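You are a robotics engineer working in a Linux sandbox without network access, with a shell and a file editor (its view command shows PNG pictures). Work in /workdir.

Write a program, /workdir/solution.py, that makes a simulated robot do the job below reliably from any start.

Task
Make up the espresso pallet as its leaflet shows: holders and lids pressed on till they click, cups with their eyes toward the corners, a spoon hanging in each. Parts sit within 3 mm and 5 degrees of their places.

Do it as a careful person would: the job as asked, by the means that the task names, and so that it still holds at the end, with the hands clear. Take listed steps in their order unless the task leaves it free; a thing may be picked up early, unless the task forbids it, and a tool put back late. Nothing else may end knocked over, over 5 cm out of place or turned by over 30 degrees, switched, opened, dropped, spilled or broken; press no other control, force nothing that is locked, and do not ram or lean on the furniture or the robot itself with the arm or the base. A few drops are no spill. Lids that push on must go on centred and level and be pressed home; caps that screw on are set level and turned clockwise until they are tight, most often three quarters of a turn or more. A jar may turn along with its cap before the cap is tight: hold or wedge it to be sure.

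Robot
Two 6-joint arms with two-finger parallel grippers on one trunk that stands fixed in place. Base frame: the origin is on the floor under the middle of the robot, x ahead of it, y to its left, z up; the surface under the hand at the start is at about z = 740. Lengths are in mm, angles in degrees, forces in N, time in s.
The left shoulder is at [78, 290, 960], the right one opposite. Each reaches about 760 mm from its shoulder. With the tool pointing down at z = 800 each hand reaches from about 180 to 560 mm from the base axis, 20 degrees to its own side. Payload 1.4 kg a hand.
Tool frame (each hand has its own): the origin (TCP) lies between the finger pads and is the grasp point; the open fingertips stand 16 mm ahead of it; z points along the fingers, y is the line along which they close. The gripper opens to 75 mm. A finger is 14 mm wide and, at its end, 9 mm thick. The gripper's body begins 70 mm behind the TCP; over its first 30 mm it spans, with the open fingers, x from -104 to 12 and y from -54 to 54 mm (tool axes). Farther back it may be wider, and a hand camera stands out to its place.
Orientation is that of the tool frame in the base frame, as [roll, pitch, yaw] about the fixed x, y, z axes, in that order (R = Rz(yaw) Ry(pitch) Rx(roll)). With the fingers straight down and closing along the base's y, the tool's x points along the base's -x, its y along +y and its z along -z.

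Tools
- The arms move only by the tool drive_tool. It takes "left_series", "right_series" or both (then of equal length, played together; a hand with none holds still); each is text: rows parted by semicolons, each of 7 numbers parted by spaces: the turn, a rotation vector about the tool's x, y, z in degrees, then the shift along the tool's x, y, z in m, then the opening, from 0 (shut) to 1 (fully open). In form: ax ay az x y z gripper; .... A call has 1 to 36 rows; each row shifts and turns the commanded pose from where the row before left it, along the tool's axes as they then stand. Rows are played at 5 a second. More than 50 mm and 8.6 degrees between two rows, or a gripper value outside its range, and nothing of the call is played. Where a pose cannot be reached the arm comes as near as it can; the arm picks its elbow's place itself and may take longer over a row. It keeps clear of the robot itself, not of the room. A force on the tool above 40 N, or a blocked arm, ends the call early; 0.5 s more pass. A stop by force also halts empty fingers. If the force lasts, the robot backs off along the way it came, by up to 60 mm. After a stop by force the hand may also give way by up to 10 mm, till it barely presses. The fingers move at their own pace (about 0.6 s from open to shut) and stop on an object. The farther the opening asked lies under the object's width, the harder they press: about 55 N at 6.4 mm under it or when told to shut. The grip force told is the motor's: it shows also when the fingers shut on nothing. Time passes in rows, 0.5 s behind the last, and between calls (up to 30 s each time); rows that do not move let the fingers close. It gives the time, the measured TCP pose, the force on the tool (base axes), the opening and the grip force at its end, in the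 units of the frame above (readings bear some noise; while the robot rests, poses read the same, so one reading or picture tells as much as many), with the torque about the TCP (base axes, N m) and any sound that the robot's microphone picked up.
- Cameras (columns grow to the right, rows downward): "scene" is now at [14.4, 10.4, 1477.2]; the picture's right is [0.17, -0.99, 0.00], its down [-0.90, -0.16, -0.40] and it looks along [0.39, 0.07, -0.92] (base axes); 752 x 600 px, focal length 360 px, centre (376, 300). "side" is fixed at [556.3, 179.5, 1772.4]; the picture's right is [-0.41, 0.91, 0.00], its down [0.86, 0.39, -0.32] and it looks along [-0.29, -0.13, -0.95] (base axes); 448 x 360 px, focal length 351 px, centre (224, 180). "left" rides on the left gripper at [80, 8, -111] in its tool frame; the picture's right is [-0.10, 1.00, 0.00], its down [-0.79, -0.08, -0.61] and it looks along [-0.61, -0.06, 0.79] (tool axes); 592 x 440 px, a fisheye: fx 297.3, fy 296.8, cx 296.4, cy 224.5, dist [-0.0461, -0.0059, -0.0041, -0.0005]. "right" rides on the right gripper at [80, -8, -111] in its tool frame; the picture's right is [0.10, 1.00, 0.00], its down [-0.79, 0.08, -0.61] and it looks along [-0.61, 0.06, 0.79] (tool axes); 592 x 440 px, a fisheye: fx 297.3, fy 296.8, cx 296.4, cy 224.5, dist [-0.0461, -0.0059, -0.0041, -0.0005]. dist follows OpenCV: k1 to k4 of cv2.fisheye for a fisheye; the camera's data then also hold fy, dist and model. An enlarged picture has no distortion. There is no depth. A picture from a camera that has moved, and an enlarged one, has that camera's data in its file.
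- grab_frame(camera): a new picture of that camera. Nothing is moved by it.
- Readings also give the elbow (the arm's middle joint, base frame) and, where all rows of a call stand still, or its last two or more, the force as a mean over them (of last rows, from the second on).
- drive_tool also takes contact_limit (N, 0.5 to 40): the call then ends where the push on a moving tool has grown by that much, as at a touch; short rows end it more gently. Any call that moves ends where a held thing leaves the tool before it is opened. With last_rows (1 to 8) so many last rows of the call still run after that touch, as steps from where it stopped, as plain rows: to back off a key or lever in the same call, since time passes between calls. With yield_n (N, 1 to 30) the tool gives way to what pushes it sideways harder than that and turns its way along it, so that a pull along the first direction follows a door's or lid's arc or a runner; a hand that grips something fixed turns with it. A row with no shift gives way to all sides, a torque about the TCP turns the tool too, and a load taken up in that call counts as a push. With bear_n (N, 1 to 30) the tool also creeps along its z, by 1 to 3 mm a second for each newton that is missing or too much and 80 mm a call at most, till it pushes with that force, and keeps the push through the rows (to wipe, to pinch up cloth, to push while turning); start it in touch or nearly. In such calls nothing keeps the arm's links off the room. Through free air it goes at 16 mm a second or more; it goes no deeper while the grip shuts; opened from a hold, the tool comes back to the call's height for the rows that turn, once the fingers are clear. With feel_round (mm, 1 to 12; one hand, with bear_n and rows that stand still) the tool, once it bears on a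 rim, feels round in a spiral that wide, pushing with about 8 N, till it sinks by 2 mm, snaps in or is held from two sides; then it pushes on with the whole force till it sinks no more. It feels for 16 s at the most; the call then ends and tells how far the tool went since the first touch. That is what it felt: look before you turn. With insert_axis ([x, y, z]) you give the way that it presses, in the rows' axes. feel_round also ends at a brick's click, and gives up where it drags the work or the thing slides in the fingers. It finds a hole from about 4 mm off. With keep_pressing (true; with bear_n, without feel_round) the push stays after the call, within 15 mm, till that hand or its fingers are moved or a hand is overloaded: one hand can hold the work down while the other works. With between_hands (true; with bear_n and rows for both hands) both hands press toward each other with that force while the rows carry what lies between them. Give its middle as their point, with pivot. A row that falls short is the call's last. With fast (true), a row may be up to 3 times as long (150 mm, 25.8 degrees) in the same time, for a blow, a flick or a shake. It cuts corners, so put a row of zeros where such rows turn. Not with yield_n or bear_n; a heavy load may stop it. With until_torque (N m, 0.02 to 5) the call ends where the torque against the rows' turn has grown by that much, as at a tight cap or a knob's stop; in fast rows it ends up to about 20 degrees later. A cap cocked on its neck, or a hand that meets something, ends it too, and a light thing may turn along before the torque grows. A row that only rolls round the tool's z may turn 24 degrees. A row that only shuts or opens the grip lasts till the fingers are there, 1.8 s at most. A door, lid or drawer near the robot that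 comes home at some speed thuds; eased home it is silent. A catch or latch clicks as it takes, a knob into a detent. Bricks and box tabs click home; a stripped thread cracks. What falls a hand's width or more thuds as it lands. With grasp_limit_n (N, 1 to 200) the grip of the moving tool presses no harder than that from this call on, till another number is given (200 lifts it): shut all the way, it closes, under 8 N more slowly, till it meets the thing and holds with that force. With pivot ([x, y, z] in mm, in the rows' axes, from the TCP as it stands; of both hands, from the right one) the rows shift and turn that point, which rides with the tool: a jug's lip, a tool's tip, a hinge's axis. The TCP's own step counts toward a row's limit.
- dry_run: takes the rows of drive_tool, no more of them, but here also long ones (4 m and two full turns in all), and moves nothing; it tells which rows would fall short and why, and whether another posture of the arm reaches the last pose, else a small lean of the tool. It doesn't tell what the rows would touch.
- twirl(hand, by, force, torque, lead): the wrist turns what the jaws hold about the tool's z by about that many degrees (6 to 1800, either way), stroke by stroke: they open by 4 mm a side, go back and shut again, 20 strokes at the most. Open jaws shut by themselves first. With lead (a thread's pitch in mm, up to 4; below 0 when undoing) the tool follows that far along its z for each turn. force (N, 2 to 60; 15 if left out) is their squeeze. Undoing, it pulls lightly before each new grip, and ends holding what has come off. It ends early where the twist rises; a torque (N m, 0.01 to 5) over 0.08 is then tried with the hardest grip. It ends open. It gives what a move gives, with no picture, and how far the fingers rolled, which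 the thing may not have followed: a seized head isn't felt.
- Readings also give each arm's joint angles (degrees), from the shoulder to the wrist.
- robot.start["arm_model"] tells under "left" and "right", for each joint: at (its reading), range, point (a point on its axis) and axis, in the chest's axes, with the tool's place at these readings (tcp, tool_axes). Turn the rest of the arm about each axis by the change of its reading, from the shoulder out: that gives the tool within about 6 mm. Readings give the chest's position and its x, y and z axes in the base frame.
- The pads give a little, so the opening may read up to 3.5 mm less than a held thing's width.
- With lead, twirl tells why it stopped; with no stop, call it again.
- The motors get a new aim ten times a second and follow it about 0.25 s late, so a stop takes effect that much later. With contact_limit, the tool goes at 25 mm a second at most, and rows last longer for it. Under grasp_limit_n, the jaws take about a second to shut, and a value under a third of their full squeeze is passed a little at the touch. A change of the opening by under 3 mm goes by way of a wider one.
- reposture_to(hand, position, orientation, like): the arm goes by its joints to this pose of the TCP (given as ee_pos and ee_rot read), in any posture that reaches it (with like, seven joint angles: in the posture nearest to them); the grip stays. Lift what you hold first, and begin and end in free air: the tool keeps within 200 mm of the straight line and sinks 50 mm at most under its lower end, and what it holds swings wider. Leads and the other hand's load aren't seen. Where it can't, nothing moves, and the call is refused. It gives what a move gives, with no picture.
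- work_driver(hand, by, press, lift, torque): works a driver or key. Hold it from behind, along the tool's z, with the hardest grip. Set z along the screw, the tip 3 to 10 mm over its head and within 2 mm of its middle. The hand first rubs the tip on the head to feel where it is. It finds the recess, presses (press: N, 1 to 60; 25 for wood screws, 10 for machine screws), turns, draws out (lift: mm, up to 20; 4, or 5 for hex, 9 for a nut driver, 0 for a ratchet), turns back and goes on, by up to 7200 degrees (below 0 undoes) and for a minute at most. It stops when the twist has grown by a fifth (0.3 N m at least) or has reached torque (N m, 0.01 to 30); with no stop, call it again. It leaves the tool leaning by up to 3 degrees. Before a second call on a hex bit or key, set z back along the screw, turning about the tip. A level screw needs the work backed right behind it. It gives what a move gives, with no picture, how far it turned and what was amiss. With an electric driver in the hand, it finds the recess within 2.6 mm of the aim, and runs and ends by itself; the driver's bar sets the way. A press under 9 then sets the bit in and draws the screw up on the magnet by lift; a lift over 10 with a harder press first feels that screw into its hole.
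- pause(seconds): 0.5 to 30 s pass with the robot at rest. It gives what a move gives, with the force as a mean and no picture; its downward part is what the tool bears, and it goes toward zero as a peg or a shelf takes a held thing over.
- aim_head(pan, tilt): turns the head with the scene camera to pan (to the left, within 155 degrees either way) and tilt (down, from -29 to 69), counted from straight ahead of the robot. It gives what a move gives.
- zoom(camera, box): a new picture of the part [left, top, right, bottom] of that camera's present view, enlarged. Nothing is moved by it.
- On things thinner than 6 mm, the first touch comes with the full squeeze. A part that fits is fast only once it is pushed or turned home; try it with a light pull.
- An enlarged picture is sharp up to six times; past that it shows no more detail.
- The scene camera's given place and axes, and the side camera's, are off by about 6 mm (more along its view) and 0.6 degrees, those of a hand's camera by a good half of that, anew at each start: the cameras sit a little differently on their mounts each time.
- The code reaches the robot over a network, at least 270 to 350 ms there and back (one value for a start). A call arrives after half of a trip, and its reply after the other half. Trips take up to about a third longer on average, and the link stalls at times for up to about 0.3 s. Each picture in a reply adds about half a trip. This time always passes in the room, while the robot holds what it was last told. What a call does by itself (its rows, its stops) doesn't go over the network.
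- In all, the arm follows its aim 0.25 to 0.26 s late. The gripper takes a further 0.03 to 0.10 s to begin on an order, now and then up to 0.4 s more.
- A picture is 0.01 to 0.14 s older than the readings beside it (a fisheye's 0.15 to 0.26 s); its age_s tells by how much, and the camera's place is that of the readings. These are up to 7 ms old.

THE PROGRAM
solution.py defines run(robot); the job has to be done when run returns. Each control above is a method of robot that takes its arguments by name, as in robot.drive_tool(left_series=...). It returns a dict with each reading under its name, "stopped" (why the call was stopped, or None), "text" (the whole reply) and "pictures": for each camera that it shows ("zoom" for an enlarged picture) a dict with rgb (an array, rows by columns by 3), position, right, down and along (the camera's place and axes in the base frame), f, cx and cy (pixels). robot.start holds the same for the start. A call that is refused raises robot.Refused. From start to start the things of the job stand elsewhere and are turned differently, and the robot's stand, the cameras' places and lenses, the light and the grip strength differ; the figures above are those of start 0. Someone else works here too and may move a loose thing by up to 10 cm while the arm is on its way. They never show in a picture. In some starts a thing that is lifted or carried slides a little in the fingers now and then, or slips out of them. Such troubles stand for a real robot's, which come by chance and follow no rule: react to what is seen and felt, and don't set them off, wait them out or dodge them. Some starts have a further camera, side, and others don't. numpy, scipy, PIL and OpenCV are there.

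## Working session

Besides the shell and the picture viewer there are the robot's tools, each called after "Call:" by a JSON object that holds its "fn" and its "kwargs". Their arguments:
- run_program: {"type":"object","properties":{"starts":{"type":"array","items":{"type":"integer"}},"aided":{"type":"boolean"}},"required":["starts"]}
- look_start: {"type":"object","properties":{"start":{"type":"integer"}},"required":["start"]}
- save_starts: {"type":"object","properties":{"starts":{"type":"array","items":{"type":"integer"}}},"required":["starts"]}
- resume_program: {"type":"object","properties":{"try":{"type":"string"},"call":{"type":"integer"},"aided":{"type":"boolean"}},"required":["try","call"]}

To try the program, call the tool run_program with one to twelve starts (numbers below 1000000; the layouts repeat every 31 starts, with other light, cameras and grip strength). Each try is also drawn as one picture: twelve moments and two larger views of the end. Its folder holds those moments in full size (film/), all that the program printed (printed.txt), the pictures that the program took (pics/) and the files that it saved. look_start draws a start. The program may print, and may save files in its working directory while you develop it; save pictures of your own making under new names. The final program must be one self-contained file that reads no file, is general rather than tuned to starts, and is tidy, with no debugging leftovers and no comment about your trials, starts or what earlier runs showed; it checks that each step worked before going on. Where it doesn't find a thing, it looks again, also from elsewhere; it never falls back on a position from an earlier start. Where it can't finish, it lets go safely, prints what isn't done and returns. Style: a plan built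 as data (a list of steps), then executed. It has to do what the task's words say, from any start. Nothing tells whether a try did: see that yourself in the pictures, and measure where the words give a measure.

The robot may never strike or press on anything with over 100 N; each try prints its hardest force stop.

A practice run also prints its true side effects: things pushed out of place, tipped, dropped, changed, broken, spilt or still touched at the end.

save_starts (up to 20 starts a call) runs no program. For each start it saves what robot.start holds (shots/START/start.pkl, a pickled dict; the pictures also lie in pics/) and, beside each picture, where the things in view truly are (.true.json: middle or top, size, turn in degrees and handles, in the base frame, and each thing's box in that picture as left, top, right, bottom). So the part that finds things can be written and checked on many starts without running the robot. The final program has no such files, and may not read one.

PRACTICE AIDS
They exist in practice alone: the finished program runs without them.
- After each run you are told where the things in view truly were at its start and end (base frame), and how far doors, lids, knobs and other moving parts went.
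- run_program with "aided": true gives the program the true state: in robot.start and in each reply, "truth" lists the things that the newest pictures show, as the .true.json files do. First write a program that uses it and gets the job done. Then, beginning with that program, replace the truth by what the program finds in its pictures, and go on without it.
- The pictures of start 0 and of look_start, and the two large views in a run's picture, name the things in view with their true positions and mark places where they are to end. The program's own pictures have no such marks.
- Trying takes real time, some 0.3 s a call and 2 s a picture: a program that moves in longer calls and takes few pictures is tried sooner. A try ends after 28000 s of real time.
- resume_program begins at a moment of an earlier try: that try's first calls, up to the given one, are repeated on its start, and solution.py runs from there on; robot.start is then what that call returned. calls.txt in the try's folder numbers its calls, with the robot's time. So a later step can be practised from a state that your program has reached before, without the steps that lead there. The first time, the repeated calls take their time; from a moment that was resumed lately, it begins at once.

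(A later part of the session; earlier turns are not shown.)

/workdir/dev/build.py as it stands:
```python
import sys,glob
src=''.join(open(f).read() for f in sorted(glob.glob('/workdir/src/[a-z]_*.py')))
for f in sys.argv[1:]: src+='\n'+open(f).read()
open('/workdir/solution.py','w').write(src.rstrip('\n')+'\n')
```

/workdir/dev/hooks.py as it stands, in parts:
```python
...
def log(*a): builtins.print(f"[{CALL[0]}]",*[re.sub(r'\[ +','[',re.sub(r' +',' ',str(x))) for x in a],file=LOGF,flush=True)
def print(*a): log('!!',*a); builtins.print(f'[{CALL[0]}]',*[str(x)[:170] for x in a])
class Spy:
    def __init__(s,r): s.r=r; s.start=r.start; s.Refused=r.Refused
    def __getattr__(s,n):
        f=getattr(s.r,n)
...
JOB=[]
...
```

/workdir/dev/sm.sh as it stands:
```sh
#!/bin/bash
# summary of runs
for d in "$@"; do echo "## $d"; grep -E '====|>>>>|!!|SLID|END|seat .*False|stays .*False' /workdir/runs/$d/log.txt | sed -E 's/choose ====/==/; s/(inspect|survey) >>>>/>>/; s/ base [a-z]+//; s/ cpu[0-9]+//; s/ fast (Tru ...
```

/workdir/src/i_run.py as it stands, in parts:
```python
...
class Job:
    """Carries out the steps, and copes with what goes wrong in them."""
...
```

```bash
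cd /workdir; export OMP_NUM_THREADS=1 OPENBLAS_NUM_THREADS=1
cat > dev/x4.py <<'E'
T0=time.time()
_fin2=Job.finish
def _fin3(s):
    log('>>>> JOB DONE',[f for f in s.faults.values() if f],round(time.time()-T0),[(t['name'][-5:],t['yaw'],t['tilt']) for t in TRUTH[0]])
    _fin2(s)
Job.finish=_fin3
E
(timeout 400 python3 dev/t_mock.py 1 1 0.03 > /tmp/m1.txt 2>&1 &); sleep 100; cat /tmp/m1.txt; tail -3 /tmp/mock/log.txt | cut -c1-200; ls dev/CK 2>/dev/null
```

```text
[53] Trouble with the holder at corner 4: mock trouble 49.
[68] Trouble with the holder at corner 4: mock trouble 57.
[98] Trouble with the cup at corner 4: mock trouble 83.
[152] Trouble with the cup at corner 1: mock trouble 71.
[453] The pallet is made up.
[452]  drive  F [0, 0, 0] z 999.9894362396939 w 69.0  ['']
[453] !! The pallet is made up.
[453] END t 702.6000000000228 cpu 61.815140259
```

```bash
cd /workdir; python3 dev/build.py dev/hooks.py dev/x4.py; cp -r src /tmp/src_v9; wc -l solution.py
```

```text
2284 solution.py
```

Call:
{"fn": "run_program", "kwargs": {"starts": [98,96,93,66], "aided": true}}

```text
start 98: the program ran to its end; ended at 2620 s after 1463 calls; force stops 0; side effects: none; picture: runs/023_start98/film.png
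truly, at the start (base frame, mm): pallet plate middle [442.0, -4.0, 756.0], turned -135.0 degrees; espresso cup middle [489.0, 141.0, 779.0], turned 148.0 degrees; mocha spoon middle [502.0, -253.0, 789.0], turned 118.0 degrees; espresso cup middle [560.0, 234.0, 779.0], turned 153.0 degrees; mocha spoon middle [468.0, -271.0, 789.0], turned 118.0 degrees; espresso cup middle [587.0, 61.0, 779.0], turned -121.0 degrees; mocha spoon middle [435.0, -289.0, 789.0], turned 118.0 degrees; espresso cup middle [631.0, 167.0, 779.0], turned -73.0 degrees; mocha spoon middle [401.0, -306.0, 789.0], turned 118.0 degrees; cup holder middle [248.0, -48.0, 752.0], turned 18.0 degrees; espresso lid middle [710.0, 80.0, 748.0], turned 126.0 degrees; cup holder middle [241.0, -209.0, 752.0], turned -124.0 degrees; espresso lid middle [669.0, -17.0, 748.0], turned 5.0 degrees; cup holder middle [351.0, -119.0, 752.0], turned -55.0 degrees; espresso lid middle [615.0, -105.0, 748.0], turned 84.0 degrees; cup holder middle [292.0, -337.0, 752.0], turned -141.0 degrees
truly, at the end (base frame, mm): pallet plate middle [442.0, -4.0, 756.0], turned -135.0 degrees; espresso cup middle [443.0, 65.0, 811.0], turned 89.0 degrees; mocha spoon middle [343.0, -5.0, 823.0], turned 180.0 degrees; espresso cup middle [374.0, -5.0, 811.0], turned -179.0 degrees; mocha spoon middle [444.0, -103.0, 823.0], turned -90.0 degrees; espresso cup middle [511.0, -3.0, 811.0], turned 0.0 degrees; mocha spoon middle [444.0, 96.0, 823.0], turned 89.0 degrees; espresso cup middle [443.0, -73.0, 811.0], turned -90.0 degrees; mocha spoon middle [538.0, -3.0, 823.0], turned -178.0 degrees; cup holder middle [442.0, -65.0, 780.0], turned 45.0 degrees; espresso lid middle [443.0, 58.0, 849.0], turned 76.0 degrees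; cup holder middle [381.0, -4.0, 780.0], turned -45.0 degrees; espresso lid middle [503.0, -3.0, 847.0], turned 3.0 degrees; cup holder middle [503.0, -4.0, 780.0], turned -45.0 degrees; espresso lid middle [443.0, -65.0, 847.0], turned -90.0 degrees; cup holder middle [442.0, 57.0, 780.0], turned -135.0 degrees
truly, parts that move: blue mailer left inner wall turns from 90 (shut) to 0 (open) degrees: 0 at the start, 0 to 0 on the way, 0 at the end
[245] Trouble with the holder at corner 2: the holder does not go home.
[634] Trouble with the lid at corner 3: the cup is not as it was.
[1056] Trouble with the spoon at corner 2: the right arm was stopped: out of reach.
[1462] The pallet is made up.

start 96: the program ran to its end; ended at 3001 s after 1624 calls; force stops 0; side effects: none; picture: runs/023_start96/film.png
truly, at the start (base frame, mm): pallet plate middle [315.0, 110.0, 756.0], turned -90.0 degrees; espresso cup middle [263.0, 245.0, 779.0], turned 165.0 degrees; mocha spoon middle [533.0, -30.0, 789.0], turned 176.0 degrees; espresso cup middle [304.0, 362.0, 779.0], turned -9.0 degrees; mocha spoon middle [530.0, -68.0, 789.0], turned 176.0 degrees; espresso cup middle [408.0, 294.0, 779.0], turned 168.0 degrees; mocha spoon middle [527.0, -106.0, 789.0], turned 176.0 degrees; espresso cup middle [398.0, 381.0, 779.0], turned -91.0 degrees; mocha spoon middle [524.0, -144.0, 789.0], turned 176.0 degrees; cup holder middle [243.0, -69.0, 752.0], turned -173.0 degrees; espresso lid middle [525.0, 354.0, 748.0], turned -102.0 degrees; cup holder middle [401.0, -42.0, 752.0], turned -113.0 degrees; espresso lid middle [526.0, 263.0, 748.0], turned -147.0 degrees; cup holder middle [443.0, -238.0, 752.0], turned 17.0 degrees; espresso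 lid middle [518.0, 173.0, 748.0], turned -81.0 degrees; cup holder middle [305.0, -176.0, 752.0], turned -8.0 degrees
truly, at the end (base frame, mm): pallet plate middle [316.0, 110.0, 756.0], turned -90.0 degrees; espresso cup middle [365.0, 160.0, 811.0], turned 46.0 degrees; mocha spoon middle [247.0, 41.0, 823.0], turned -133.0 degrees; espresso cup middle [366.0, 60.0, 811.0], turned -45.0 degrees; mocha spoon middle [310.0, 154.0, 770.0], turned -78.0 degrees; espresso cup middle [266.0, 158.0, 811.0], turned 140.0 degrees; mocha spoon middle [391.0, 18.0, 741.0], turned -76.0 degrees; espresso cup middle [268.0, 63.0, 811.0], turned -134.0 degrees; mocha spoon middle [385.0, 180.0, 823.0], turned -134.0 degrees; cup holder middle [273.0, 67.0, 780.0], turned 90.0 degrees; espresso lid middle [272.0, 153.0, 847.0], turned 141.0 degrees; cup holder middle [359.0, 153.0, 780.0], turned 90.0 degrees; espresso lid middle [273.0, 69.0, 847.0], turned -133.0 degrees; cup holder middle [359.0, 67.0, 780.0], turned 0.0 degrees; espresso lid middle [360.0, 66.0, 847.0], turned -45.0 degrees; cup holder middle [273.0, 153.0, 780.0], turned 87.0 degrees
[137] Trouble with the holder at corner 3: the holder is not where it was.
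[667] Trouble with the spoon at corner 1: the right arm was stopped: stopped in row 13 (right hand): the held thing left the tool; the commanded pose is now the measured one.
[785] Trouble with the spoon at corner 1: the spoon does not come out of the cup.
[817] Trouble with the spoon at corner 1: the left arm was stopped: stopped in row 17 (left hand): the held thing left the tool; the commanded pose is now the measured one.
[945] Trouble with the spoon at corner 1: the spoon does not come out of the cup.
[1624] s_time()>1100: raise RuntimeError('dev limit')
                                                         ^^^^^^^^^^^^^^^^^^^^^^^^^^^^^^^
RuntimeError: dev limit

start 93: the program ran to its end; ended at 2197 s after 1120 calls; force stops 0; side effects: none; picture: runs/023_start93/film.png
truly, at the start (base frame, mm): pallet plate middle [235.0, 50.0, 756.0], turned -85.0 degrees; espresso cup middle [212.0, 211.0, 779.0], turned 21.0 degrees; mocha spoon middle [488.0, -71.0, 789.0], turned 170.0 degrees; espresso cup middle [242.0, 318.0, 779.0], turned -113.0 degrees; mocha spoon middle [481.0, -108.0, 789.0], turned 170.0 degrees; espresso cup middle [312.0, 217.0, 779.0], turned -64.0 degrees; mocha spoon middle [474.0, -146.0, 789.0], turned 170.0 degrees; espresso cup middle [433.0, 369.0, 779.0], turned -88.0 degrees; mocha spoon middle [467.0, -183.0, 789.0], turned 170.0 degrees; cup holder middle [217.0, -129.0, 752.0], turned -65.0 degrees; espresso lid middle [517.0, 325.0, 748.0], turned -93.0 degrees; cup holder middle [202.0, -234.0, 752.0], turned 125.0 degrees; espresso lid middle [331.0, 313.0, 748.0], turned 75.0 degrees; cup holder middle [361.0, -155.0, 752.0], turned 107.0 degrees; espresso lid middle [463.0, 123.0, 748.0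], turned -152.0 degrees; cup holder middle [396.0, -278.0, 752.0], turned -117.0 degrees
truly, at the end (base frame, mm): pallet plate middle [250.0, 45.0, 756.0], turned -82.0 degrees; espresso cup middle [304.0, 4.0, 811.0], turned -39.0 degrees; mocha spoon middle [309.0, 124.0, 823.0], turned 57.0 degrees; espresso cup middle [195.0, 87.0, 811.0], turned 143.0 degrees; mocha spoon middle [328.0, -15.0, 823.0], turned -38.0 degrees; espresso cup middle [291.0, 100.0, 811.0], turned 55.0 degrees; mocha spoon middle [192.0, -35.0, 823.0], turned -125.0 degrees; espresso cup middle [210.0, -11.0, 811.0], turned -127.0 degrees; mocha spoon middle [170.0, 104.0, 823.0], turned 145.0 degrees; cup holder middle [214.0, -3.0, 780.0], turned -82.0 degrees; espresso lid middle [215.0, -4.0, 847.0], turned -127.0 degrees; cup holder middle [202.0, 82.0, 780.0], turned 98.0 degrees; espresso lid middle [202.0, 82.0, 847.0], turned 144.0 degrees; cup holder middle [287.0, 94.0, 780.0], turned 8.0 degrees; espresso lid middle [298.0, 10.0, 847.0], turned -38.0 degrees; cup holder middle [299.0, 9.0, 780.0], turned -82.0 degrees
[803] Trouble with the spoon at corner 3: no spoon can be brought there.
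[807] Trouble with the spoon at corner 3: no spoon can be brought there.
[810] Trouble with the spoon at corner 3: no spoon can be brought there.
[980] Trouble with the spoon at corner 3: no spoon can be brought there.
[984] Trouble with the spoon at corner 3: no spoon can be brought there.
[987] Trouble with the spoon at corner 3: no spoon can be brought there.
[1094] Trouble with the spoon at corner 3: no spoon can be brought there.
[1098] Trouble with the spoon at corner 3: no spoon can be brought there.
[1101] Trouble with the spoon at corner 3: no spoon can be brought there.
[1119] Not done: the spoon at corner 3 is tilted by 8.7 degrees.

start 66: the program ran to its end; ended at 2240 s after 1185 calls; force stops 0; side effects: none; picture: runs/023_start66/film.png
truly, at the start (base frame, mm): pallet plate middle [423.0, 166.0, 756.0], turned -88.0 degrees; espresso cup middle [368.0, 347.0, 779.0], turned -137.0 degrees; mocha spoon middle [619.0, 5.0, 789.0], turned -179.0 degrees; espresso cup middle [355.0, 447.0, 779.0], turned -168.0 degrees; mocha spoon middle [619.0, -33.0, 789.0], turned -179.0 degrees; espresso cup middle [467.0, 313.0, 779.0], turned 172.0 degrees; mocha spoon middle [620.0, -71.0, 789.0], turned -179.0 degrees; espresso cup middle [483.0, 412.0, 779.0], turned 145.0 degrees; mocha spoon middle [621.0, -109.0, 789.0], turned -179.0 degrees; cup holder middle [381.0, 12.0, 752.0], turned -71.0 degrees; espresso lid middle [577.0, 429.0, 748.0], turned -13.0 degrees; cup holder middle [544.0, -194.0, 752.0], turned 49.0 degrees; espresso lid middle [585.0, 214.0, 748.0], turned 54.0 degrees; cup holder middle [338.0, -81.0, 752.0], turned -101.0 degrees; espresso lid middle [476.0, -22.0, 748.0], turned 155.0 degrees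; cup holder middle [430.0, -127.0, 752.0], turned 127.0 degrees
truly, at the end (base frame, mm): pallet plate middle [423.0, 167.0, 756.0], turned -88.0 degrees; espresso cup middle [470.0, 219.0, 811.0], turned 47.0 degrees; mocha spoon middle [350.0, 235.0, 823.0], turned 138.0 degrees; espresso cup middle [373.0, 215.0, 811.0], turned 137.0 degrees; mocha spoon middle [356.0, 95.0, 823.0], turned -134.0 degrees; espresso cup middle [475.0, 119.0, 811.0], turned -43.0 degrees; mocha spoon middle [495.0, 100.0, 823.0], turned 136.0 degrees; espresso cup middle [377.0, 117.0, 811.0], turned -134.0 degrees; mocha spoon middle [489.0, 239.0, 823.0], turned -131.0 degrees; cup holder middle [467.0, 125.0, 780.0], turned -88.0 degrees; espresso lid middle [383.0, 123.0, 847.0], turned -133.0 degrees; cup holder middle [381.0, 122.0, 780.0], turned 92.0 degrees; espresso lid middle [464.0, 213.0, 847.0], turned 46.0 degrees; cup holder middle [464.0, 211.0, 780.0], turned -178.0 degrees; espresso lid middle [379.0, 209.0, 847.0], turned 137.0 degrees; cup holder middle [378.0, 208.0, 780.0], turned 92.0 degrees
[991] Trouble with the spoon at corner 2: the spoon does not come out of the cup.
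[1184] The pallet is made up.
```

```bash
cd /workdir; bash dev/sm.sh 023_start96 | cut -c1-200 | head -150
```

```text
## 023_start96
[79] >> holder [-0.1 0. 0.1 -0.2 0.2 0.3] az73 truth [([358.0, 153.0, 780.0], 91.0, 0)] [-90.0] 0.96/196
[107] seat holder False n3 
[131] >> holder [0.2 -0.1 -0.5 -0. 0.2 -0.1] az-154 truth [([359.0, 68.0, 780.0], 0.0, 0)] [-90.0] 0.95/164
[137] !!  holder at corner 3: the holder is not where it was.
[182] >> holder [0.2 -0. -0.6 0. -0.2 -2.5] az-141 truth [([273.0, 153.0, 780.0], 88.0, 0)] [-90.0] 0.94/131
[214] >> holder [0.2 -0.1 -0.5 -0.3 0.1 -0.1] az163 truth [([273.0, 67.0, 780.0], 90.0, 0)] [-90.0] 0.93/152
[241] >> cup [-0.5 -0.9 0.5 -0.6 0.4 0.3] az-37 truth [([267.0, 63.0, 811.0], -135.0, 0)] [-90.0] 0.92/251
[277] >> cup [-0.2 -1.2 0.2 -0.9 0.2 0.4] az8 truth [([268.0, 160.0, 811.0], 135.0, 0)] [-90.0] 0.93/258
[312] >> cup [0.3 1.6 0.2 1. -0.3 -0.1] az-69 truth [([366.0, 62.0, 811.0], -45.0, 0)] [-90.0] 0.88/245
[339] >> cup [0.2 1.3 0.4 0.8 -0.1 -0.4] az36 truth [([364.0, 160.0, 811.0], 45.0, 0)] [-90.0] 0.91/250
[356] sight_load lid True w57.8 t0.7 d[-3. -0.1 -0.1 -1.3 -0.7 -11.2] SLID 1.00/83 1.00/81 1.00/72 1.00/155
[381] >> lid [-0. -0.7 2. 0.2 0.2 2. ] az-94 truth [([272.0, 68.0, 847.0], -134.0, 0)] [-90.0] 0.81/138
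[425] >> lid [-0. -0.1 0.2 0.4 0.3 3.1] az-97 truth [([273.0, 154.0, 847.0], 136.0, 0)] [-90.0] 0.84/144
[461] >> lid [0. 0. -0. -0.3 0. 0. ] az-112 truth [([360.0, 68.0, 847.0], -45.0, 0)] [-90.0] 0.82/141
[499] >> lid [-0.2 -0.1 -0.5 -0.1 0.6 -1.5] az84 truth [] [-90.0] 0.85/145
[499] == move right spoon [526.7 -140.3] h0 p16 -> [246.5 46.3 848.3] H-180 drop 15 cost 6.2 t1029.4 
[561] >> spoon [-1.8 0.5 -0.9 -4.4 -4.5 -0.3] az47 truth [([246.0, 39.0, 823.0], -134.0, 7)] [-90.0] 0.87/33
[561] == move left spoon [247.2 45.9] h0 p8 -> [388.6 45.8 848.7] H-0 drop 8 cost 8.1 t1127.6 
[636] >> spoon [-1.3 -0.5 0.3 1.3 -2.9 2. ] az-46 truth [([385.0, 44.0, 823.0], 135.0, 4)] [-90.0] 0.98/40
[636] == move right spoon [529.5 -104.7] h0 p16 -> [247.4 45.2 849.4] H-180 drop 15 cost 6.5 t1250.3 
[663] sight_load spoon True w18.0 t7.1 d[-1.4 -0.1 -1. 6.2 -0.5 -1.8] SLID 0.65/42 0.53/34 0.34/22 0.95/61
[667] !!  spoon at corner 1: the right arm was stopped: stopped in row 13 (right hand): the held thing left the tool; the commanded pose is now the measured one.
[681] >> spoon EXC [528.8 -86.1 664.7 0. 0. -4.4] az-103 truth [([530.0, -68.0, 789.0], 176.0, 1)] [-90.0] 0.61/126
[695] >> spoon EXC [-211.7 -47.4 662.6 0. 0. -137. ] az-180 truth [] [-90.0] 0.27/23
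[695] == move right spoon [532.4 -67.5] h0 p31 -> [248.3 47.7 849.5] H180 drop 15 cost 6.9 t1393.9 
[714] sight_load spoon True w18.1 t4.3 d[-0.4 0.2 -0.4 3.3 0.4 -2.1] SLID 0.69/56 0.25/20 0.50/40 0.90/72
[758] >> spoon [-2. 0.1 -0.3 -1.1 -6.1 -1.6] az46 truth [([247.0, 41.0, 823.0], -136.0, 6)] [-90.0] 0.89/33
[758] == move left spoon [247.1 45.5] h0 p-0 -> [386.2 186.8 849. ] H-0 drop 8 cost 7.5 t1484.4 
[782] stays cup False 0.27/20
[785] !!  spoon at corner 1: the spoon does not come out of the cup.
[790] == move left spoon [249. 42.5] h-180 p-0 -> [387.8 181.5 849. ] H-0 drop 8 cost 10.6 t1553.2 
[817] !!  spoon at corner 1: the left arm was stopped: stopped in row 17 (left hand): the held thing left the tool; the commanded pose is now the measured one.
[835] >> spoon EXC [-212.9 -44.7 662.6 0. 0. -132.9] az178 truth [] [-90.0] 0.35/29
[848] >> spoon EXC [-349.4 -185.5 662.6 0. 0. 45.8] az-91 truth [] [-90.0] 0.18/19
[848] == move right spoon [536.3 -26.4] h0 p31 -> [251.2 42.7 849.6] H180 drop 15 cost 7.1 t1693.0 
[910] >> spoon [-2.1 0.4 -0.3 -2.6 -6.4 -0.4] az49 truth [([248.0, 37.0, 823.0], -133.0, 7)] [-90.0] 0.90/35
[911] == move left spoon [248.2 43.2] h0 p-0 -> [386.8 186.8 849.2] H0 drop 22 cost 10.6 t1788.7 
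[940] sight_load spoon True w18.0 t12.2 d[0.1 -0.1 0.2 6.7 0.7 -0.7] SLID 0.84/46 0.37/19 0.26/14 0.96/52
[942] stays cup False 0.28/20
[945] !!  spoon at corner 1: the spoon does not come out of the cup.
[950] == move left spoon [251.5 40.6] h0 p8 -> [387.8 184.4 849.2] H0 drop 22 cost 14.8 t1867.2 
[1012] >> spoon [-0.2 0.2 0.1 -1.2 -0.8 1.5] az40 truth [([383.0, 180.0, 823.0], -133.0, 1)] [-90.0] 0.88/37
[1012] == move left spoon [385.2 186.8] h0 p-8 -> [249.2 185.4 849. ] H-180 drop 8 cost 10.1 t1964.0 
[1075] >> spoon [-1.9 0.8 -0.4 -4.6 -6.3 0.5] az41 truth [([245.0, 180.0, 823.0], 136.0, 8)] [-90.0] 0.93/37
[1075] == move left spoon [250.1 184.3] h0 p8 -> [252.2 40.5 850.2] H-180 drop 15 cost 6.4 t2056.3 
[1147] >> spoon [0.4 0.2 0. 0.5 0.2 0.2] az-47 truth [([249.0, 39.0, 823.0], -130.0, 1)] [-90.0] 0.93/38
[1153] >> cup [0.4 0.8 2.2 0.9 1.3 -1. ] az-45 truth [([366.0, 63.0, 811.0], -45.0, 0)] [-90.0] 0.84/247
[1157] >> spoon [-1.9 -0.5 0.1 1.2 -5.8 2.4] az-46 truth [([391.0, 18.0, 741.0], -76.0, 87), ([385.0, 43.0, 823.0], 134.0, 7)] [-90.0] 1.00/43
[1157] >> FAULT the spoon at corner 2 is tilted by 6.0 degrees 
[1157] == straddle left spoon [385. 46.5] h90 p8 -> [386.7 45.5 849.5] H90 drop 0 cost 3.5 t2192.7 
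[1175] straighten >>>> ax0 n18 from [-5.8 -1.3] [([391.0, 18.0, 741.0], -76.0, 87), ([385.0, 43.0, 823.0], 134.0, 7)] to [0.8 -2.5] [([391.0, 18.0, 741.0], -76.0, 87), ([384.0
[1185] >> spoon [-0.1 -0.3 0.2 2.2 0.3 1.1] az-16 truth [([391.0, 18.0, 741.0], -76.0, 87), ([384.0, 42.0, 823.0], 136.0, 3)] [-90.0] 0.98/41
[1189] >> cup [1. 0.2 1.1 -0.6 -0.3 1.8] az85 truth [([365.0, 161.0, 811.0], 46.0, 0)] [-90.0] 0.81/219
[1189] == move left spoon [386.8 44.1] h0 p-0 -> [386.4 185.2 849.4] H0 drop 22 cost 13.0 t2277.9 
[1248] >> spoon [0.6 -0.3 -0.4 -0.2 -0.5 1.4] az40 truth [([384.0, 180.0, 823.0], -133.0, 1)] [-90.0] 0.81/34
[1251] >> cup [1.1 -0.1 0.6 0.9 0.7 2.2] az-53 truth [([267.0, 160.0, 811.0], 138.0, 0)] [-90.0] 0.91/252
[1251] == move left spoon [249.1 41.3] h0 p16 -> [245.9 182.5 849.4] H-180 drop 15 cost 9.4 t2370.3 
[1334] >> spoon [-2.1 0.7 -0.5 -4.8 -6.7 -1.2] az40 truth [([243.0, 179.0, 823.0], 139.0, 8)] [-90.0] 0.95/38
[1334] >> FAULT the spoon at corner 3 is tilted by 8.3 degrees 
[1334] == straddle left spoon [245.3 183.3] h-90 p8 -> [246.4 181.4 850.2] H-90 drop 0 cost 3.3 t2495.3 
[1350] straighten >>>> ax0 n16 from [6.6 -4.9] [([243.0, 179.0, 823.0], 139.0, 8)] to [3.3 -3.5] [([244.0, 177.0, 823.0], 140.0, 5)] cup [([268.0, 158.0, 811.0], 140.0, 0)] 
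[1354] >> spoon [-0.6 0.3 -0.2 -3.6 -3.3 -1. ] az40 truth [([244.0, 177.0, 823.0], 140.0, 5)] [-90.0] 0.93/39
[1354] >> FAULT the spoon at corner 3 is tilted by 4.9 degrees 
[1354] == straddle left spoon [246.3 181. ] h90 p-0 -> [246.5 180.4 850.1] H90 drop 0 cost 3.5 t2528.8 
[1369] straighten >>>> ax0 n15 from [3.3 -3.6] [([244.0, 177.0, 823.0], 140.0, 5)] to [4.2 -3.3] [([244.0, 177.0, 823.0], 140.0, 5)] cup [([268.0, 158.0, 811.0], 140.0, 0)] 
[1373] >> spoon [-0.9 0.9 0.2 -5.1 -3.4 1. ] az-48 truth [([244.0, 177.0, 823.0], 140.0, 5)] [-90.0] 0.95/38
[1373] >> FAULT the spoon at corner 3 is tilted by 6.1 degrees 
[1373] == straddle left spoon [245.6 183.4] h-90 p8 -> [245.8 182.1 850.6] H-90 drop 0 cost 3.6 t2566.1 
[1388] straighten >>>> ax0 n15 from [3.5 -5. ] [([244.0, 177.0, 823.0], 140.0, 5)] to [2.7 5.7] [([244.0, 177.0, 823.0], 140.0, 5)] cup [([268.0, 158.0, 811.0], 140.0, 0)] 
[1392] >> spoon [0.9 0.6 -0.1 -4.4 3. 1.2] az42 truth [([244.0, 177.0, 823.0], 140.0, 5)] [-90.0] 0.95/41
[1392] >> FAULT the spoon at corner 3 is tilted by 5.3 degrees 
[1395] >> cup [0.7 -0.7 0.3 -0.6 0.4 5.7] az-53 truth [([267.0, 61.0, 811.0], -129.0, 0)] [-90.0] 0.83/230
[1395] >> FAULT the cup at corner 4 is turned by 5.6 degrees 
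[1417] >> cup [-0.9 -0.9 2.4 -0.4 0.6 0.1] az-95 truth [([267.0, 63.0, 811.0], -135.0, 0)] [-90.0] 0.97/258
[1417] == move left spoon [249.1 179.2] h0 p8 -> [248.1 45. 849.4] H-180 drop 15 cost 9.1 t2655.3 
[1439] sight_load spoon True w18.3 t9.2 d[-1.6 -0.6 -0.9 3.5 -1.2 -0.3] SLID 0.43/29 0.52/33 0.36/24 0.97/60
[1482] >> spoon [0.8 0.2 0.1 -0.2 1. 1.7] az-50 truth [([247.0, 41.0, 823.0], -133.0, 1)] [-90.0] 0.90/38
[1485] >> cup [1.2 -0.7 0.7 -0.5 0.2 -0.1] az-95 truth [([366.0, 60.0, 811.0], -45.0, 0)] [-90.0] 0.90/240
[1485] == move left spoon [387.8 183.9] h0 p-0 -> [387.4 42.4 849.4] H0 drop 8 cost 14.4 t2763.3 
[1552] >> spoon [-0. -0. -0.1 0. -0.8 0. ] az-47 truth [([391.0, 18.0, 741.0], -76.0, 87), ([385.0, 41.0, 823.0], 135.0, 0)] [-90.0] 1.00/41
[1556] >> cup [1.1 0.1 0.9 -0.4 0.1 1.1] az85 truth [([365.0, 161.0, 811.0], 46.0, 0)] [-90.0] 0.82/224
[1556] == move left spoon [387. 43.6] h0 p-0 -> [386.8 185.1 849.4] H-0 drop 22 cost 12.5 t2892.5 
[1616] >> spoon [-0. 0.2 -0. -0.8 -1.5 0.4] az41 truth [([385.0, 180.0, 823.0], -134.0, 1)] [-90.0] 0.88/37
[1619] >> cup [-0.5 1.2 1.2 1.1 -0.5 4.2] az-59 truth [([266.0, 158.0, 811.0], 140.0, 0)] [-90.0] 0.89/246
[1619] >> FAULT the cup at corner 3 is turned by 4.2 degrees 
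[1624] !! s_time()>1100: raise RuntimeError('dev limit')
```

```bash
cd /workdir; awk -F'[][]' '$2>=636 && $2<=700' runs/023_start96/log.txt | cut -c1-220; echo; awk -F'[][]' '$2>=758 && $2<=835' runs/023_start96/log.txt | cut -c1-220
```

```text
[636] refit spoon True [386.4 45.5 851. ] y-44.8 t3.2 d[-1.2 0.6 0.3 2. ] 0.60/52 0.74/69 0.98/93
[636] sight_spoon True lean [-2.9 -1.3] tool [19.5 -20.5 64.7] w 24.8 0.0 truth [([385.0, 44.0, 823.0], 135.0, 4)] [([366.0, 63.0, 811.0], -46.0, 0)] 
[636] survey >>>> spoon [-1.3 -0.5 0.3 1.3 -2.9 2. ] az-46 fast False truth [([385.0, 44.0, 823.0], 135.0, 4)] [-90.0] 0.98/40
[636] #### checkpoint 15 the spoon at corner 1
[636] choose ==== move right spoon [529.5 -104.7] h0 p16 -> [247.4 45.2 849.4] H-180 base cup drop 15 cost 6.5 t1250.3 cpu290 
[640] refit rack True [532.8 -86.9 737.3] y-4.8 t0.6 d[1.7 -1.1 -2.7 -0.3] 0.87/410 0.87/409 0.88/411
[641] refit spoon True [531. -105.2 812.8] y-4.7 t0.6 d[-0. -0. 0.1 0.1] 0.94/84 0.94/84
[644] refit rack True [530.8 -85.2 736.8] y-4.5 t0.6 d[-2. 1.7 -0.4 0.3] 0.86/352 0.87/353 0.86/351
[645] refit spoon True [529.1 -103.4 812.5] y-4.4 t0.7 d[-0. -0. 0.1 -0.1] 0.87/66 0.87/66
[649] refit rack True [530.7 -84.2 737.4] y-4.4 t0.6 d[-0. 1. 0.6 0. ] 0.84/390 0.85/396
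[650] refit spoon True [529. -102.6 813. ] y-4.4 t0.7 d[-0.1 -0.1 -0.1 -0. ] 0.90/78 0.89/77
[653] refit rack True [529.9 -83.7 736.9] y-4.3 t0.6 d[-0.8 0.6 -0.5 0.1] 0.84/405 0.83/401
[654] refit spoon True [528.2 -102. 812.6] y-4.2 t0.7 d[-0.1 -0.1 0. 0.1] 0.96/88 0.97/89
[656] refit rack True [530.2 -83.4 737.4] y-4.4 t0.6 d[0.2 0.3 0.5 -0. ] 0.87/417 0.87/419
[657] refit spoon True [528.3 -101.7 813.1] y-4.2 t0.7 d[-0.1 -0. -0. 0.1] 0.93/86 0.95/87
[659] refit rack True [530.1 -83.5 737.1] y-4.4 t0.7 d[-0.1 -0.1 -0.3 -0. ] 0.87/426 0.88/427
[660] refit spoon True [528.3 -101.8 812.8] y-4.2 t0.7 d[-0. -0.1 -0. -0. ] 0.93/86 0.93/86
[662]  drive {'grasp_limit_n': 12} F [2.2, 1.6, 0.3] z 822.0 w 18.0  
[663] sight_load spoon True w18.0 t7.1 d[-1.4 -0.1 -1. 6.2 -0.5 -1.8] SLID 0.65/42 0.53/34 0.34/22 0.95/61
[665] stays rack True 0.86/260
[666] sight_load spoon True w18.0 t1.4 d[-0. 0.4 -0.2 0.1 -0.7 -0.1] 0.88/92 0.89/93 0.64/67 0.87/90
[667]  drive  F [-4.0, -3.3, -1.2] z 958.0 w 0.0 row 13 the held thing left the tool; the commanded pose is now the measured one ['heard: thud']
[667] !! Trouble with the spoon at corner 1: the right arm was stopped: stopped in row 13 (right hand): the held thing left the tool; the commanded pose is now the measured one.
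[674] refit rack True [532.4 -87.3 737.5] y-4.8 t0.6 d[2.3 -3.8 -2.5 -0.4] 0.89/323 0.89/323 0.89/325
[675] refit spoon False [530.5 -105.5 812.9] y-4.8 t0.6 d[0. 0. 0. 0.] 0.02/2 0.05/4 0.02/2
[675] sight_spoon False lean [0. -0.] tool [-68.9 -11. 69. ] w 9.9 0.0 truth [([530.0, -68.0, 789.0], 176.0, 1)] [] 
[677] refit rack True [532.7 -85.9 737.4] y-4.8 t0.4 d[0.4 1.3 -0.1 -0.1] 0.87/322 0.87/321 0.88/323
[678] refit spoon False [531. -104.3 812.8] y-4.8 t0.4 d[0. 0. 0. -0.] 0.09/7 0.06/4 0.08/6
[678] sight_spoon False lean [0. -0.] tool [-63.1 -32.1 67.1] w 9.9 0.1 truth [([530.0, -68.0, 789.0], 176.0, 1)] [] 
[680] refit rack True [530.9 -86.4 738.9] y-4.4 t0.6 d[-1.8 -0.5 1.5 0.4] 0.63/130 0.65/134 0.61/126
[681] sight_spoon False lean [0. -0.] tool [-42.2 -42.9 67.7] w 9.9 0.1 truth [([530.0, -68.0, 789.0], 176.0, 1)] [] 
[681] survey >>>> spoon EXC [528.8 -86.1 664.7 0. 0. -4.4] az-103 fast False truth [([530.0, -68.0, 789.0], 176.0, 1)] [-90.0] 0.61/126
[683] refit plate True [317.3 117.5 768.3] y0.2 t0.8 d[-0.8 3. 1.3 0.5] 0.66/393 0.67/396 0.65/562
[684] refit cup True [274.6 73.6 774.1] y-136.0 t0.6 d[1.3 -0.4 0.3 -1.5] 0.81/99 0.63/37 0.86/244
[685] refit spoon True [243.3 49. 852.1] y44.2 t7.7 d[-5.4 1.4 0.4 0. ] 0.42/40 0.41/39 0.44/43
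[685] sight_spoon False lean [0. 0.] tool [23.2 21.1 65.6] w 9.9 0.0 truth [] [([268.0, 62.0, 811.0], -137.0, 0)] 
[688] refit plate True [318.5 110.7 769.6] y-0.2 t1.0 d[1.2 -6.8 1.2 -0.5] 0.75/387 0.75/385 0.73/582
[689] refit cup True [275.7 67.6 775.8] y-137.5 t0.7 d[0.3 0.4 0. -1. ] 0.79/100 0.83/48 0.94/272
[690] refit spoon True [247.5 42.4 853.3] y40.9 t7.3 d[-0.8 -1.1 -0.2 -1.4] 0.51/43 0.39/38 0.53/46
[690] sight_spoon False lean [0. 0.] tool [15.6 -25. 60.6] w 25.0 0.0 truth [] [([268.0, 62.0, 811.0], -137.0, 0)] 
[693] refit plate True [318.5 116.7 770.3] y0.1 t0.4 d[0.1 6.1 0.8 0.3] 0.83/537 0.85/544 0.81/929
[694] refit cup True [275.9 73.3 775.8] y-137.0 t0.5 d[-0.1 0.1 0.1 0.2] 0.89/101 0.97/61 0.86/248
[695] refit spoon False [248.8 47.4 853. ] y43.0 t0.5 d[0. 0. 0. -0.] 0.29/24 0.29/24 0.27/23
[695] sight_spoon False lean [0. 0.] tool [30.5 0.1 65.8] w 9.9 0.0 truth [] [([268.0, 62.0, 811.0], -137.0, 0)] 
[695] survey >>>> spoon EXC [-211.7 -47.4 662.6 0. 0. -137. ] az-180 fast False truth [] [-90.0] 0.27/23
[695] choose ==== move right spoon [532.4 -67.5] h0 p31 -> [248.3 47.7 849.5] H180 base cup drop 15 cost 6.9 t1393.9 cpu320 
[699] refit rack True [531.8 -84.8 737.7] y-4.7 t0.5 d[0.8 1.6 -2.3 -0.2] 0.91/333 0.91/331 0.92/334
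[700] refit spoon True [533.4 -65.4 812.6] y-4.6 t0.6 d[0.3 -0.1 -0.2 0.1] 0.97/85 0.95/83

[758] refit spoon True [248.3 45.1 852.3] y42.8 t6.2 d[-1.5 -1.3 -0.3 -1.6] 0.69/51 0.71/63 0.92/77
[758] sight_spoon True lean [6.1 -1.2] tool [17.6 16.7 68.6] w 25.1 0.1 truth [([247.0, 41.0, 823.0], -136.0, 6)] [([268.0, 62.0, 811.0], -136.0, 0)] 
[758] survey >>>> spoon [-2. 0.1 -0.3 -1.1 -6.1 -1.6] az46 fast False truth [([247.0, 41.0, 823.0], -136.0, 6)] [-90.0] 0.89/33
[758] choose ==== move left spoon [247.1 45.5] h0 p-0 -> [386.2 186.8 849. ] H-0 base cup drop 8 cost 7.5 t1484.4 cpu339 
[762] refit plate True [318.4 111.6 768.7] y0.1 t0.8 d[0.4 -4.6 1.7 -0.3] 0.83/440 0.83/444 0.70/706
[763] refit cup True [276.3 68.4 774.6] y-136.2 t0.5 d[0.2 -0.1 -0. -0.3] 0.80/77 0.74/34 0.64/171
[764] refit spoon True [248. 42.1 851.9] y42.8 t5.9 d[0.1 -0.1 -0. 0.4] 0.99/66 0.99/66
[768] refit plate True [318.7 112.2 768.9] y0.2 t0.8 d[0.3 0.7 0.2 0.2] 0.79/376 0.72/626
[769] refit cup True [276.6 68.9 774.9] y-135.9 t0.5 d[-0.1 -0. 0.1 0.1] 0.55/30 0.83/40 0.56/128
[770] refit spoon True [248.4 42.5 852.2] y43.2 t5.9 d[0. 0.1 0. 0.1] 0.93/68 0.93/68
[772] refit plate True [319.1 112.4 768.7] y0.2 t0.7 d[0.4 0.2 -0.2 -0.1] 0.82/352 0.71/570
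[773] refit cup False [277. 69.1 774.4] y-136.0 t0.6 d[0. 0. 0. -0.] 0.48/21
[774] refit spoon True [248.3 42.6 851.1] y43.3 t6.5 d[0.1 -0.1 -0.3 0.1] 0.89/68 0.89/68
[775]  drive  F [1.4, -1.4, 8.2] z 859.5 w 28.2  
[776] refit plate True [318.9 111.5 768.7] y-0.2 t0.7 d[-0.3 -0.9 -0. -0.4] 0.79/326 0.69/537
[777] refit cup False [276.3 68.5 773.6] y-136.3 t1.1 d[0. 0. 0. 0.] 0.30/13
[778] refit spoon True [246.5 41.7 849.4] y43.1 t7.8 d[-0.3 0.2 -0.4 0.1] 0.87/66 0.95/69
[779]  drive {'grasp_limit_n': 12} F [0.3, -0.5, 5.6] z 859.7 w 18.3  
[780] sight_load spoon True w18.3 t8.1 d[-1. 0. -0.7 0. -0.2 -0. ] 0.70/35 0.70/37 0.80/28 0.70/23
[782] stays cup False 0.27/20
[783]  drive {'contact_limit': 20} F [2.6, -1.8, 0.5] z 863.4 w 18.3  
[785] !! Trouble with the spoon at corner 1: the spoon does not come out of the cup.
[790]  dry every row is in reach
[790] choose ==== move left spoon [249. 42.5] h-180 p-0 -> [387.8 181.5 849. ] H-0 base cup drop 8 cost 10.6 t1553.2 cpu350 
[792] refit plate True [317.8 110.5 770.5] y0.3 t0.5 d[-1.1 -1. 3.5 0.5] 0.76/409 0.77/412 0.71/582
[793] refit cup True [275.8 67. 776.1] y-131.3 t0.1 d[0.1 -0.1 -0.1 4.5] 0.83/103 0.73/45 0.79/227
[794] refit spoon False [251.3 39.2 853.5] y48.7 t0.1 d[0. 0. 0. -0.] 0.32/31
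[794] refit spoon True [249.4 38.2 853.4] y50.6 t8.2 d[-1.9 -1. -0.1 1.6] 0.84/66 0.52/53 0.84/68
[797] refit plate True [317.9 112. 769. ] y-0.1 t0.9 d[0.2 1.5 -1.5 -0.4] 0.80/197 0.81/198 0.66/291
[798] refit cup True [275.7 68.8 774.8] y-131.7 t0.5 d[-0. 0. 0. 0.] 1.00/93 0.00/0 0.61/155
[801] refit plate True [318. 112.3 768.8] y0.1 t0.9 d[0.1 0.3 -0.3 0.2] 0.78/199 0.66/291
[802] refit cup True [276. 69. 774.6] y-131.5 t0.5 d[0. 0. -0. 0.] 1.00/93 0.00/0 0.68/162
[805] refit plate True [318. 112.3 769. ] y0.1 t0.9 d[0. 0. 0.2 -0. ] 0.75/196 0.71/318
[806] refit cup True [276. 69.1 774.8] y-131.5 t0.5 d[0. 0.1 0. 0. ] 1.00/93 0.00/0 0.68/159
[809] refit plate True [318. 112.3 769. ] y0.1 t0.9 d[0. -0.1 0.1 -0. ] 0.75/198 0.70/314
[810] refit cup True [276.1 69. 774.9] y-131.5 t0.5 d[0. -0. 0. 0.] 1.00/93 0.00/0 0.69/161
[812]  drive {'grasp_limit_n': 12} F [0.8, -0.5, -0.1] z 857.2 w 18.2  
[813] sight_load spoon w18.2 t7.8 d[0. 0. 0. -0. -0. -0.] 0.94/15
[815] stays cup True 0.97/90
[816] sight_load spoon True w18.2 t1.7 d[-0.5 -0.1 0.1 -0.1 -1.3 0. ] 0.94/79 0.95/80
[817]  drive  F [-1.7, 1.6, -0.1] z 960.4 w 0.1 row 17 the held thing left the tool; the commanded pose is now the measured one ['heard: thud']
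[817] !! Trouble with the spoon at corner 1: the left arm was stopped: stopped in row 17 (left hand): the held thing left the tool; the commanded pose is now the measured one.
[824] refit plate True [318.5 116.4 771.3] y0.2 t0.9 d[0.5 4.1 4.3 0.1] 0.72/402 0.72/403 0.75/612
[825] refit cup True [276.8 72.4 775.9] y-132.7 t1.1 d[0.3 -0.6 0. -1.3] 0.87/108 0.93/63 0.97/280
[826] refit spoon True [247.5 42.7 850.4] y48.5 t7.4 d[-3.4 -1.1 -2.2 1.2] 0.52/44 0.21/22 0.56/48
[826] sight_spoon False lean [0. -0.] tool [20.1 -19.4 67.9] w 25.1 0.1 truth [] [([268.0, 60.0, 811.0], -132.0, 0)] 
[829] refit plate True [317.8 116.5 769.3] y0.2 t1.1 d[-0.7 0.1 -2. -0. ] 0.78/410 0.78/415 0.83/652
[830] refit cup True [276.2 72.5 774.1] y-132.4 t1.0 d[0.1 -0. -0. 0.4] 0.85/105 0.79/48 0.87/251
[831] refit spoon False [251. 43.8 851. ] y47.6 t1.0 d[0. 0. 0. -0.] 0.38/38 0.42/41 0.38/36
[831] sight_spoon False lean [0. -0.] tool [18.5 27.5 66.3] w 25.1 0.1 truth [] [([268.0, 60.0, 811.0], -132.0, 0)] 
[833] refit plate True [317.6 117.4 770.1] y0.2 t0.7 d[-0.2 0.9 0.9 0.1] 0.78/496 0.78/501 0.78/888
[834] refit cup True [276. 72.8 775. ] y-132.9 t0.9 d[0.1 -0.5 0.1 -0.5] 0.85/100 0.90/60 0.87/255
[835] refit spoon False [250. 44.7 851.8] y47.1 t0.9 d[0. 0. 0. -0.] 0.41/36 0.35/28 0.35/29
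[835] sight_spoon False lean [-0. -0.] tool [28.6 2.8 67.9] w 25.1 0.0 truth [] [([268.0, 60.0, 811.0], -132.0, 0)] 
[835] survey >>>> spoon EXC [-212.9 -44.7 662.6 0. 0. -132.9] az178 fast False truth [] [-90.0] 0.35/29
```

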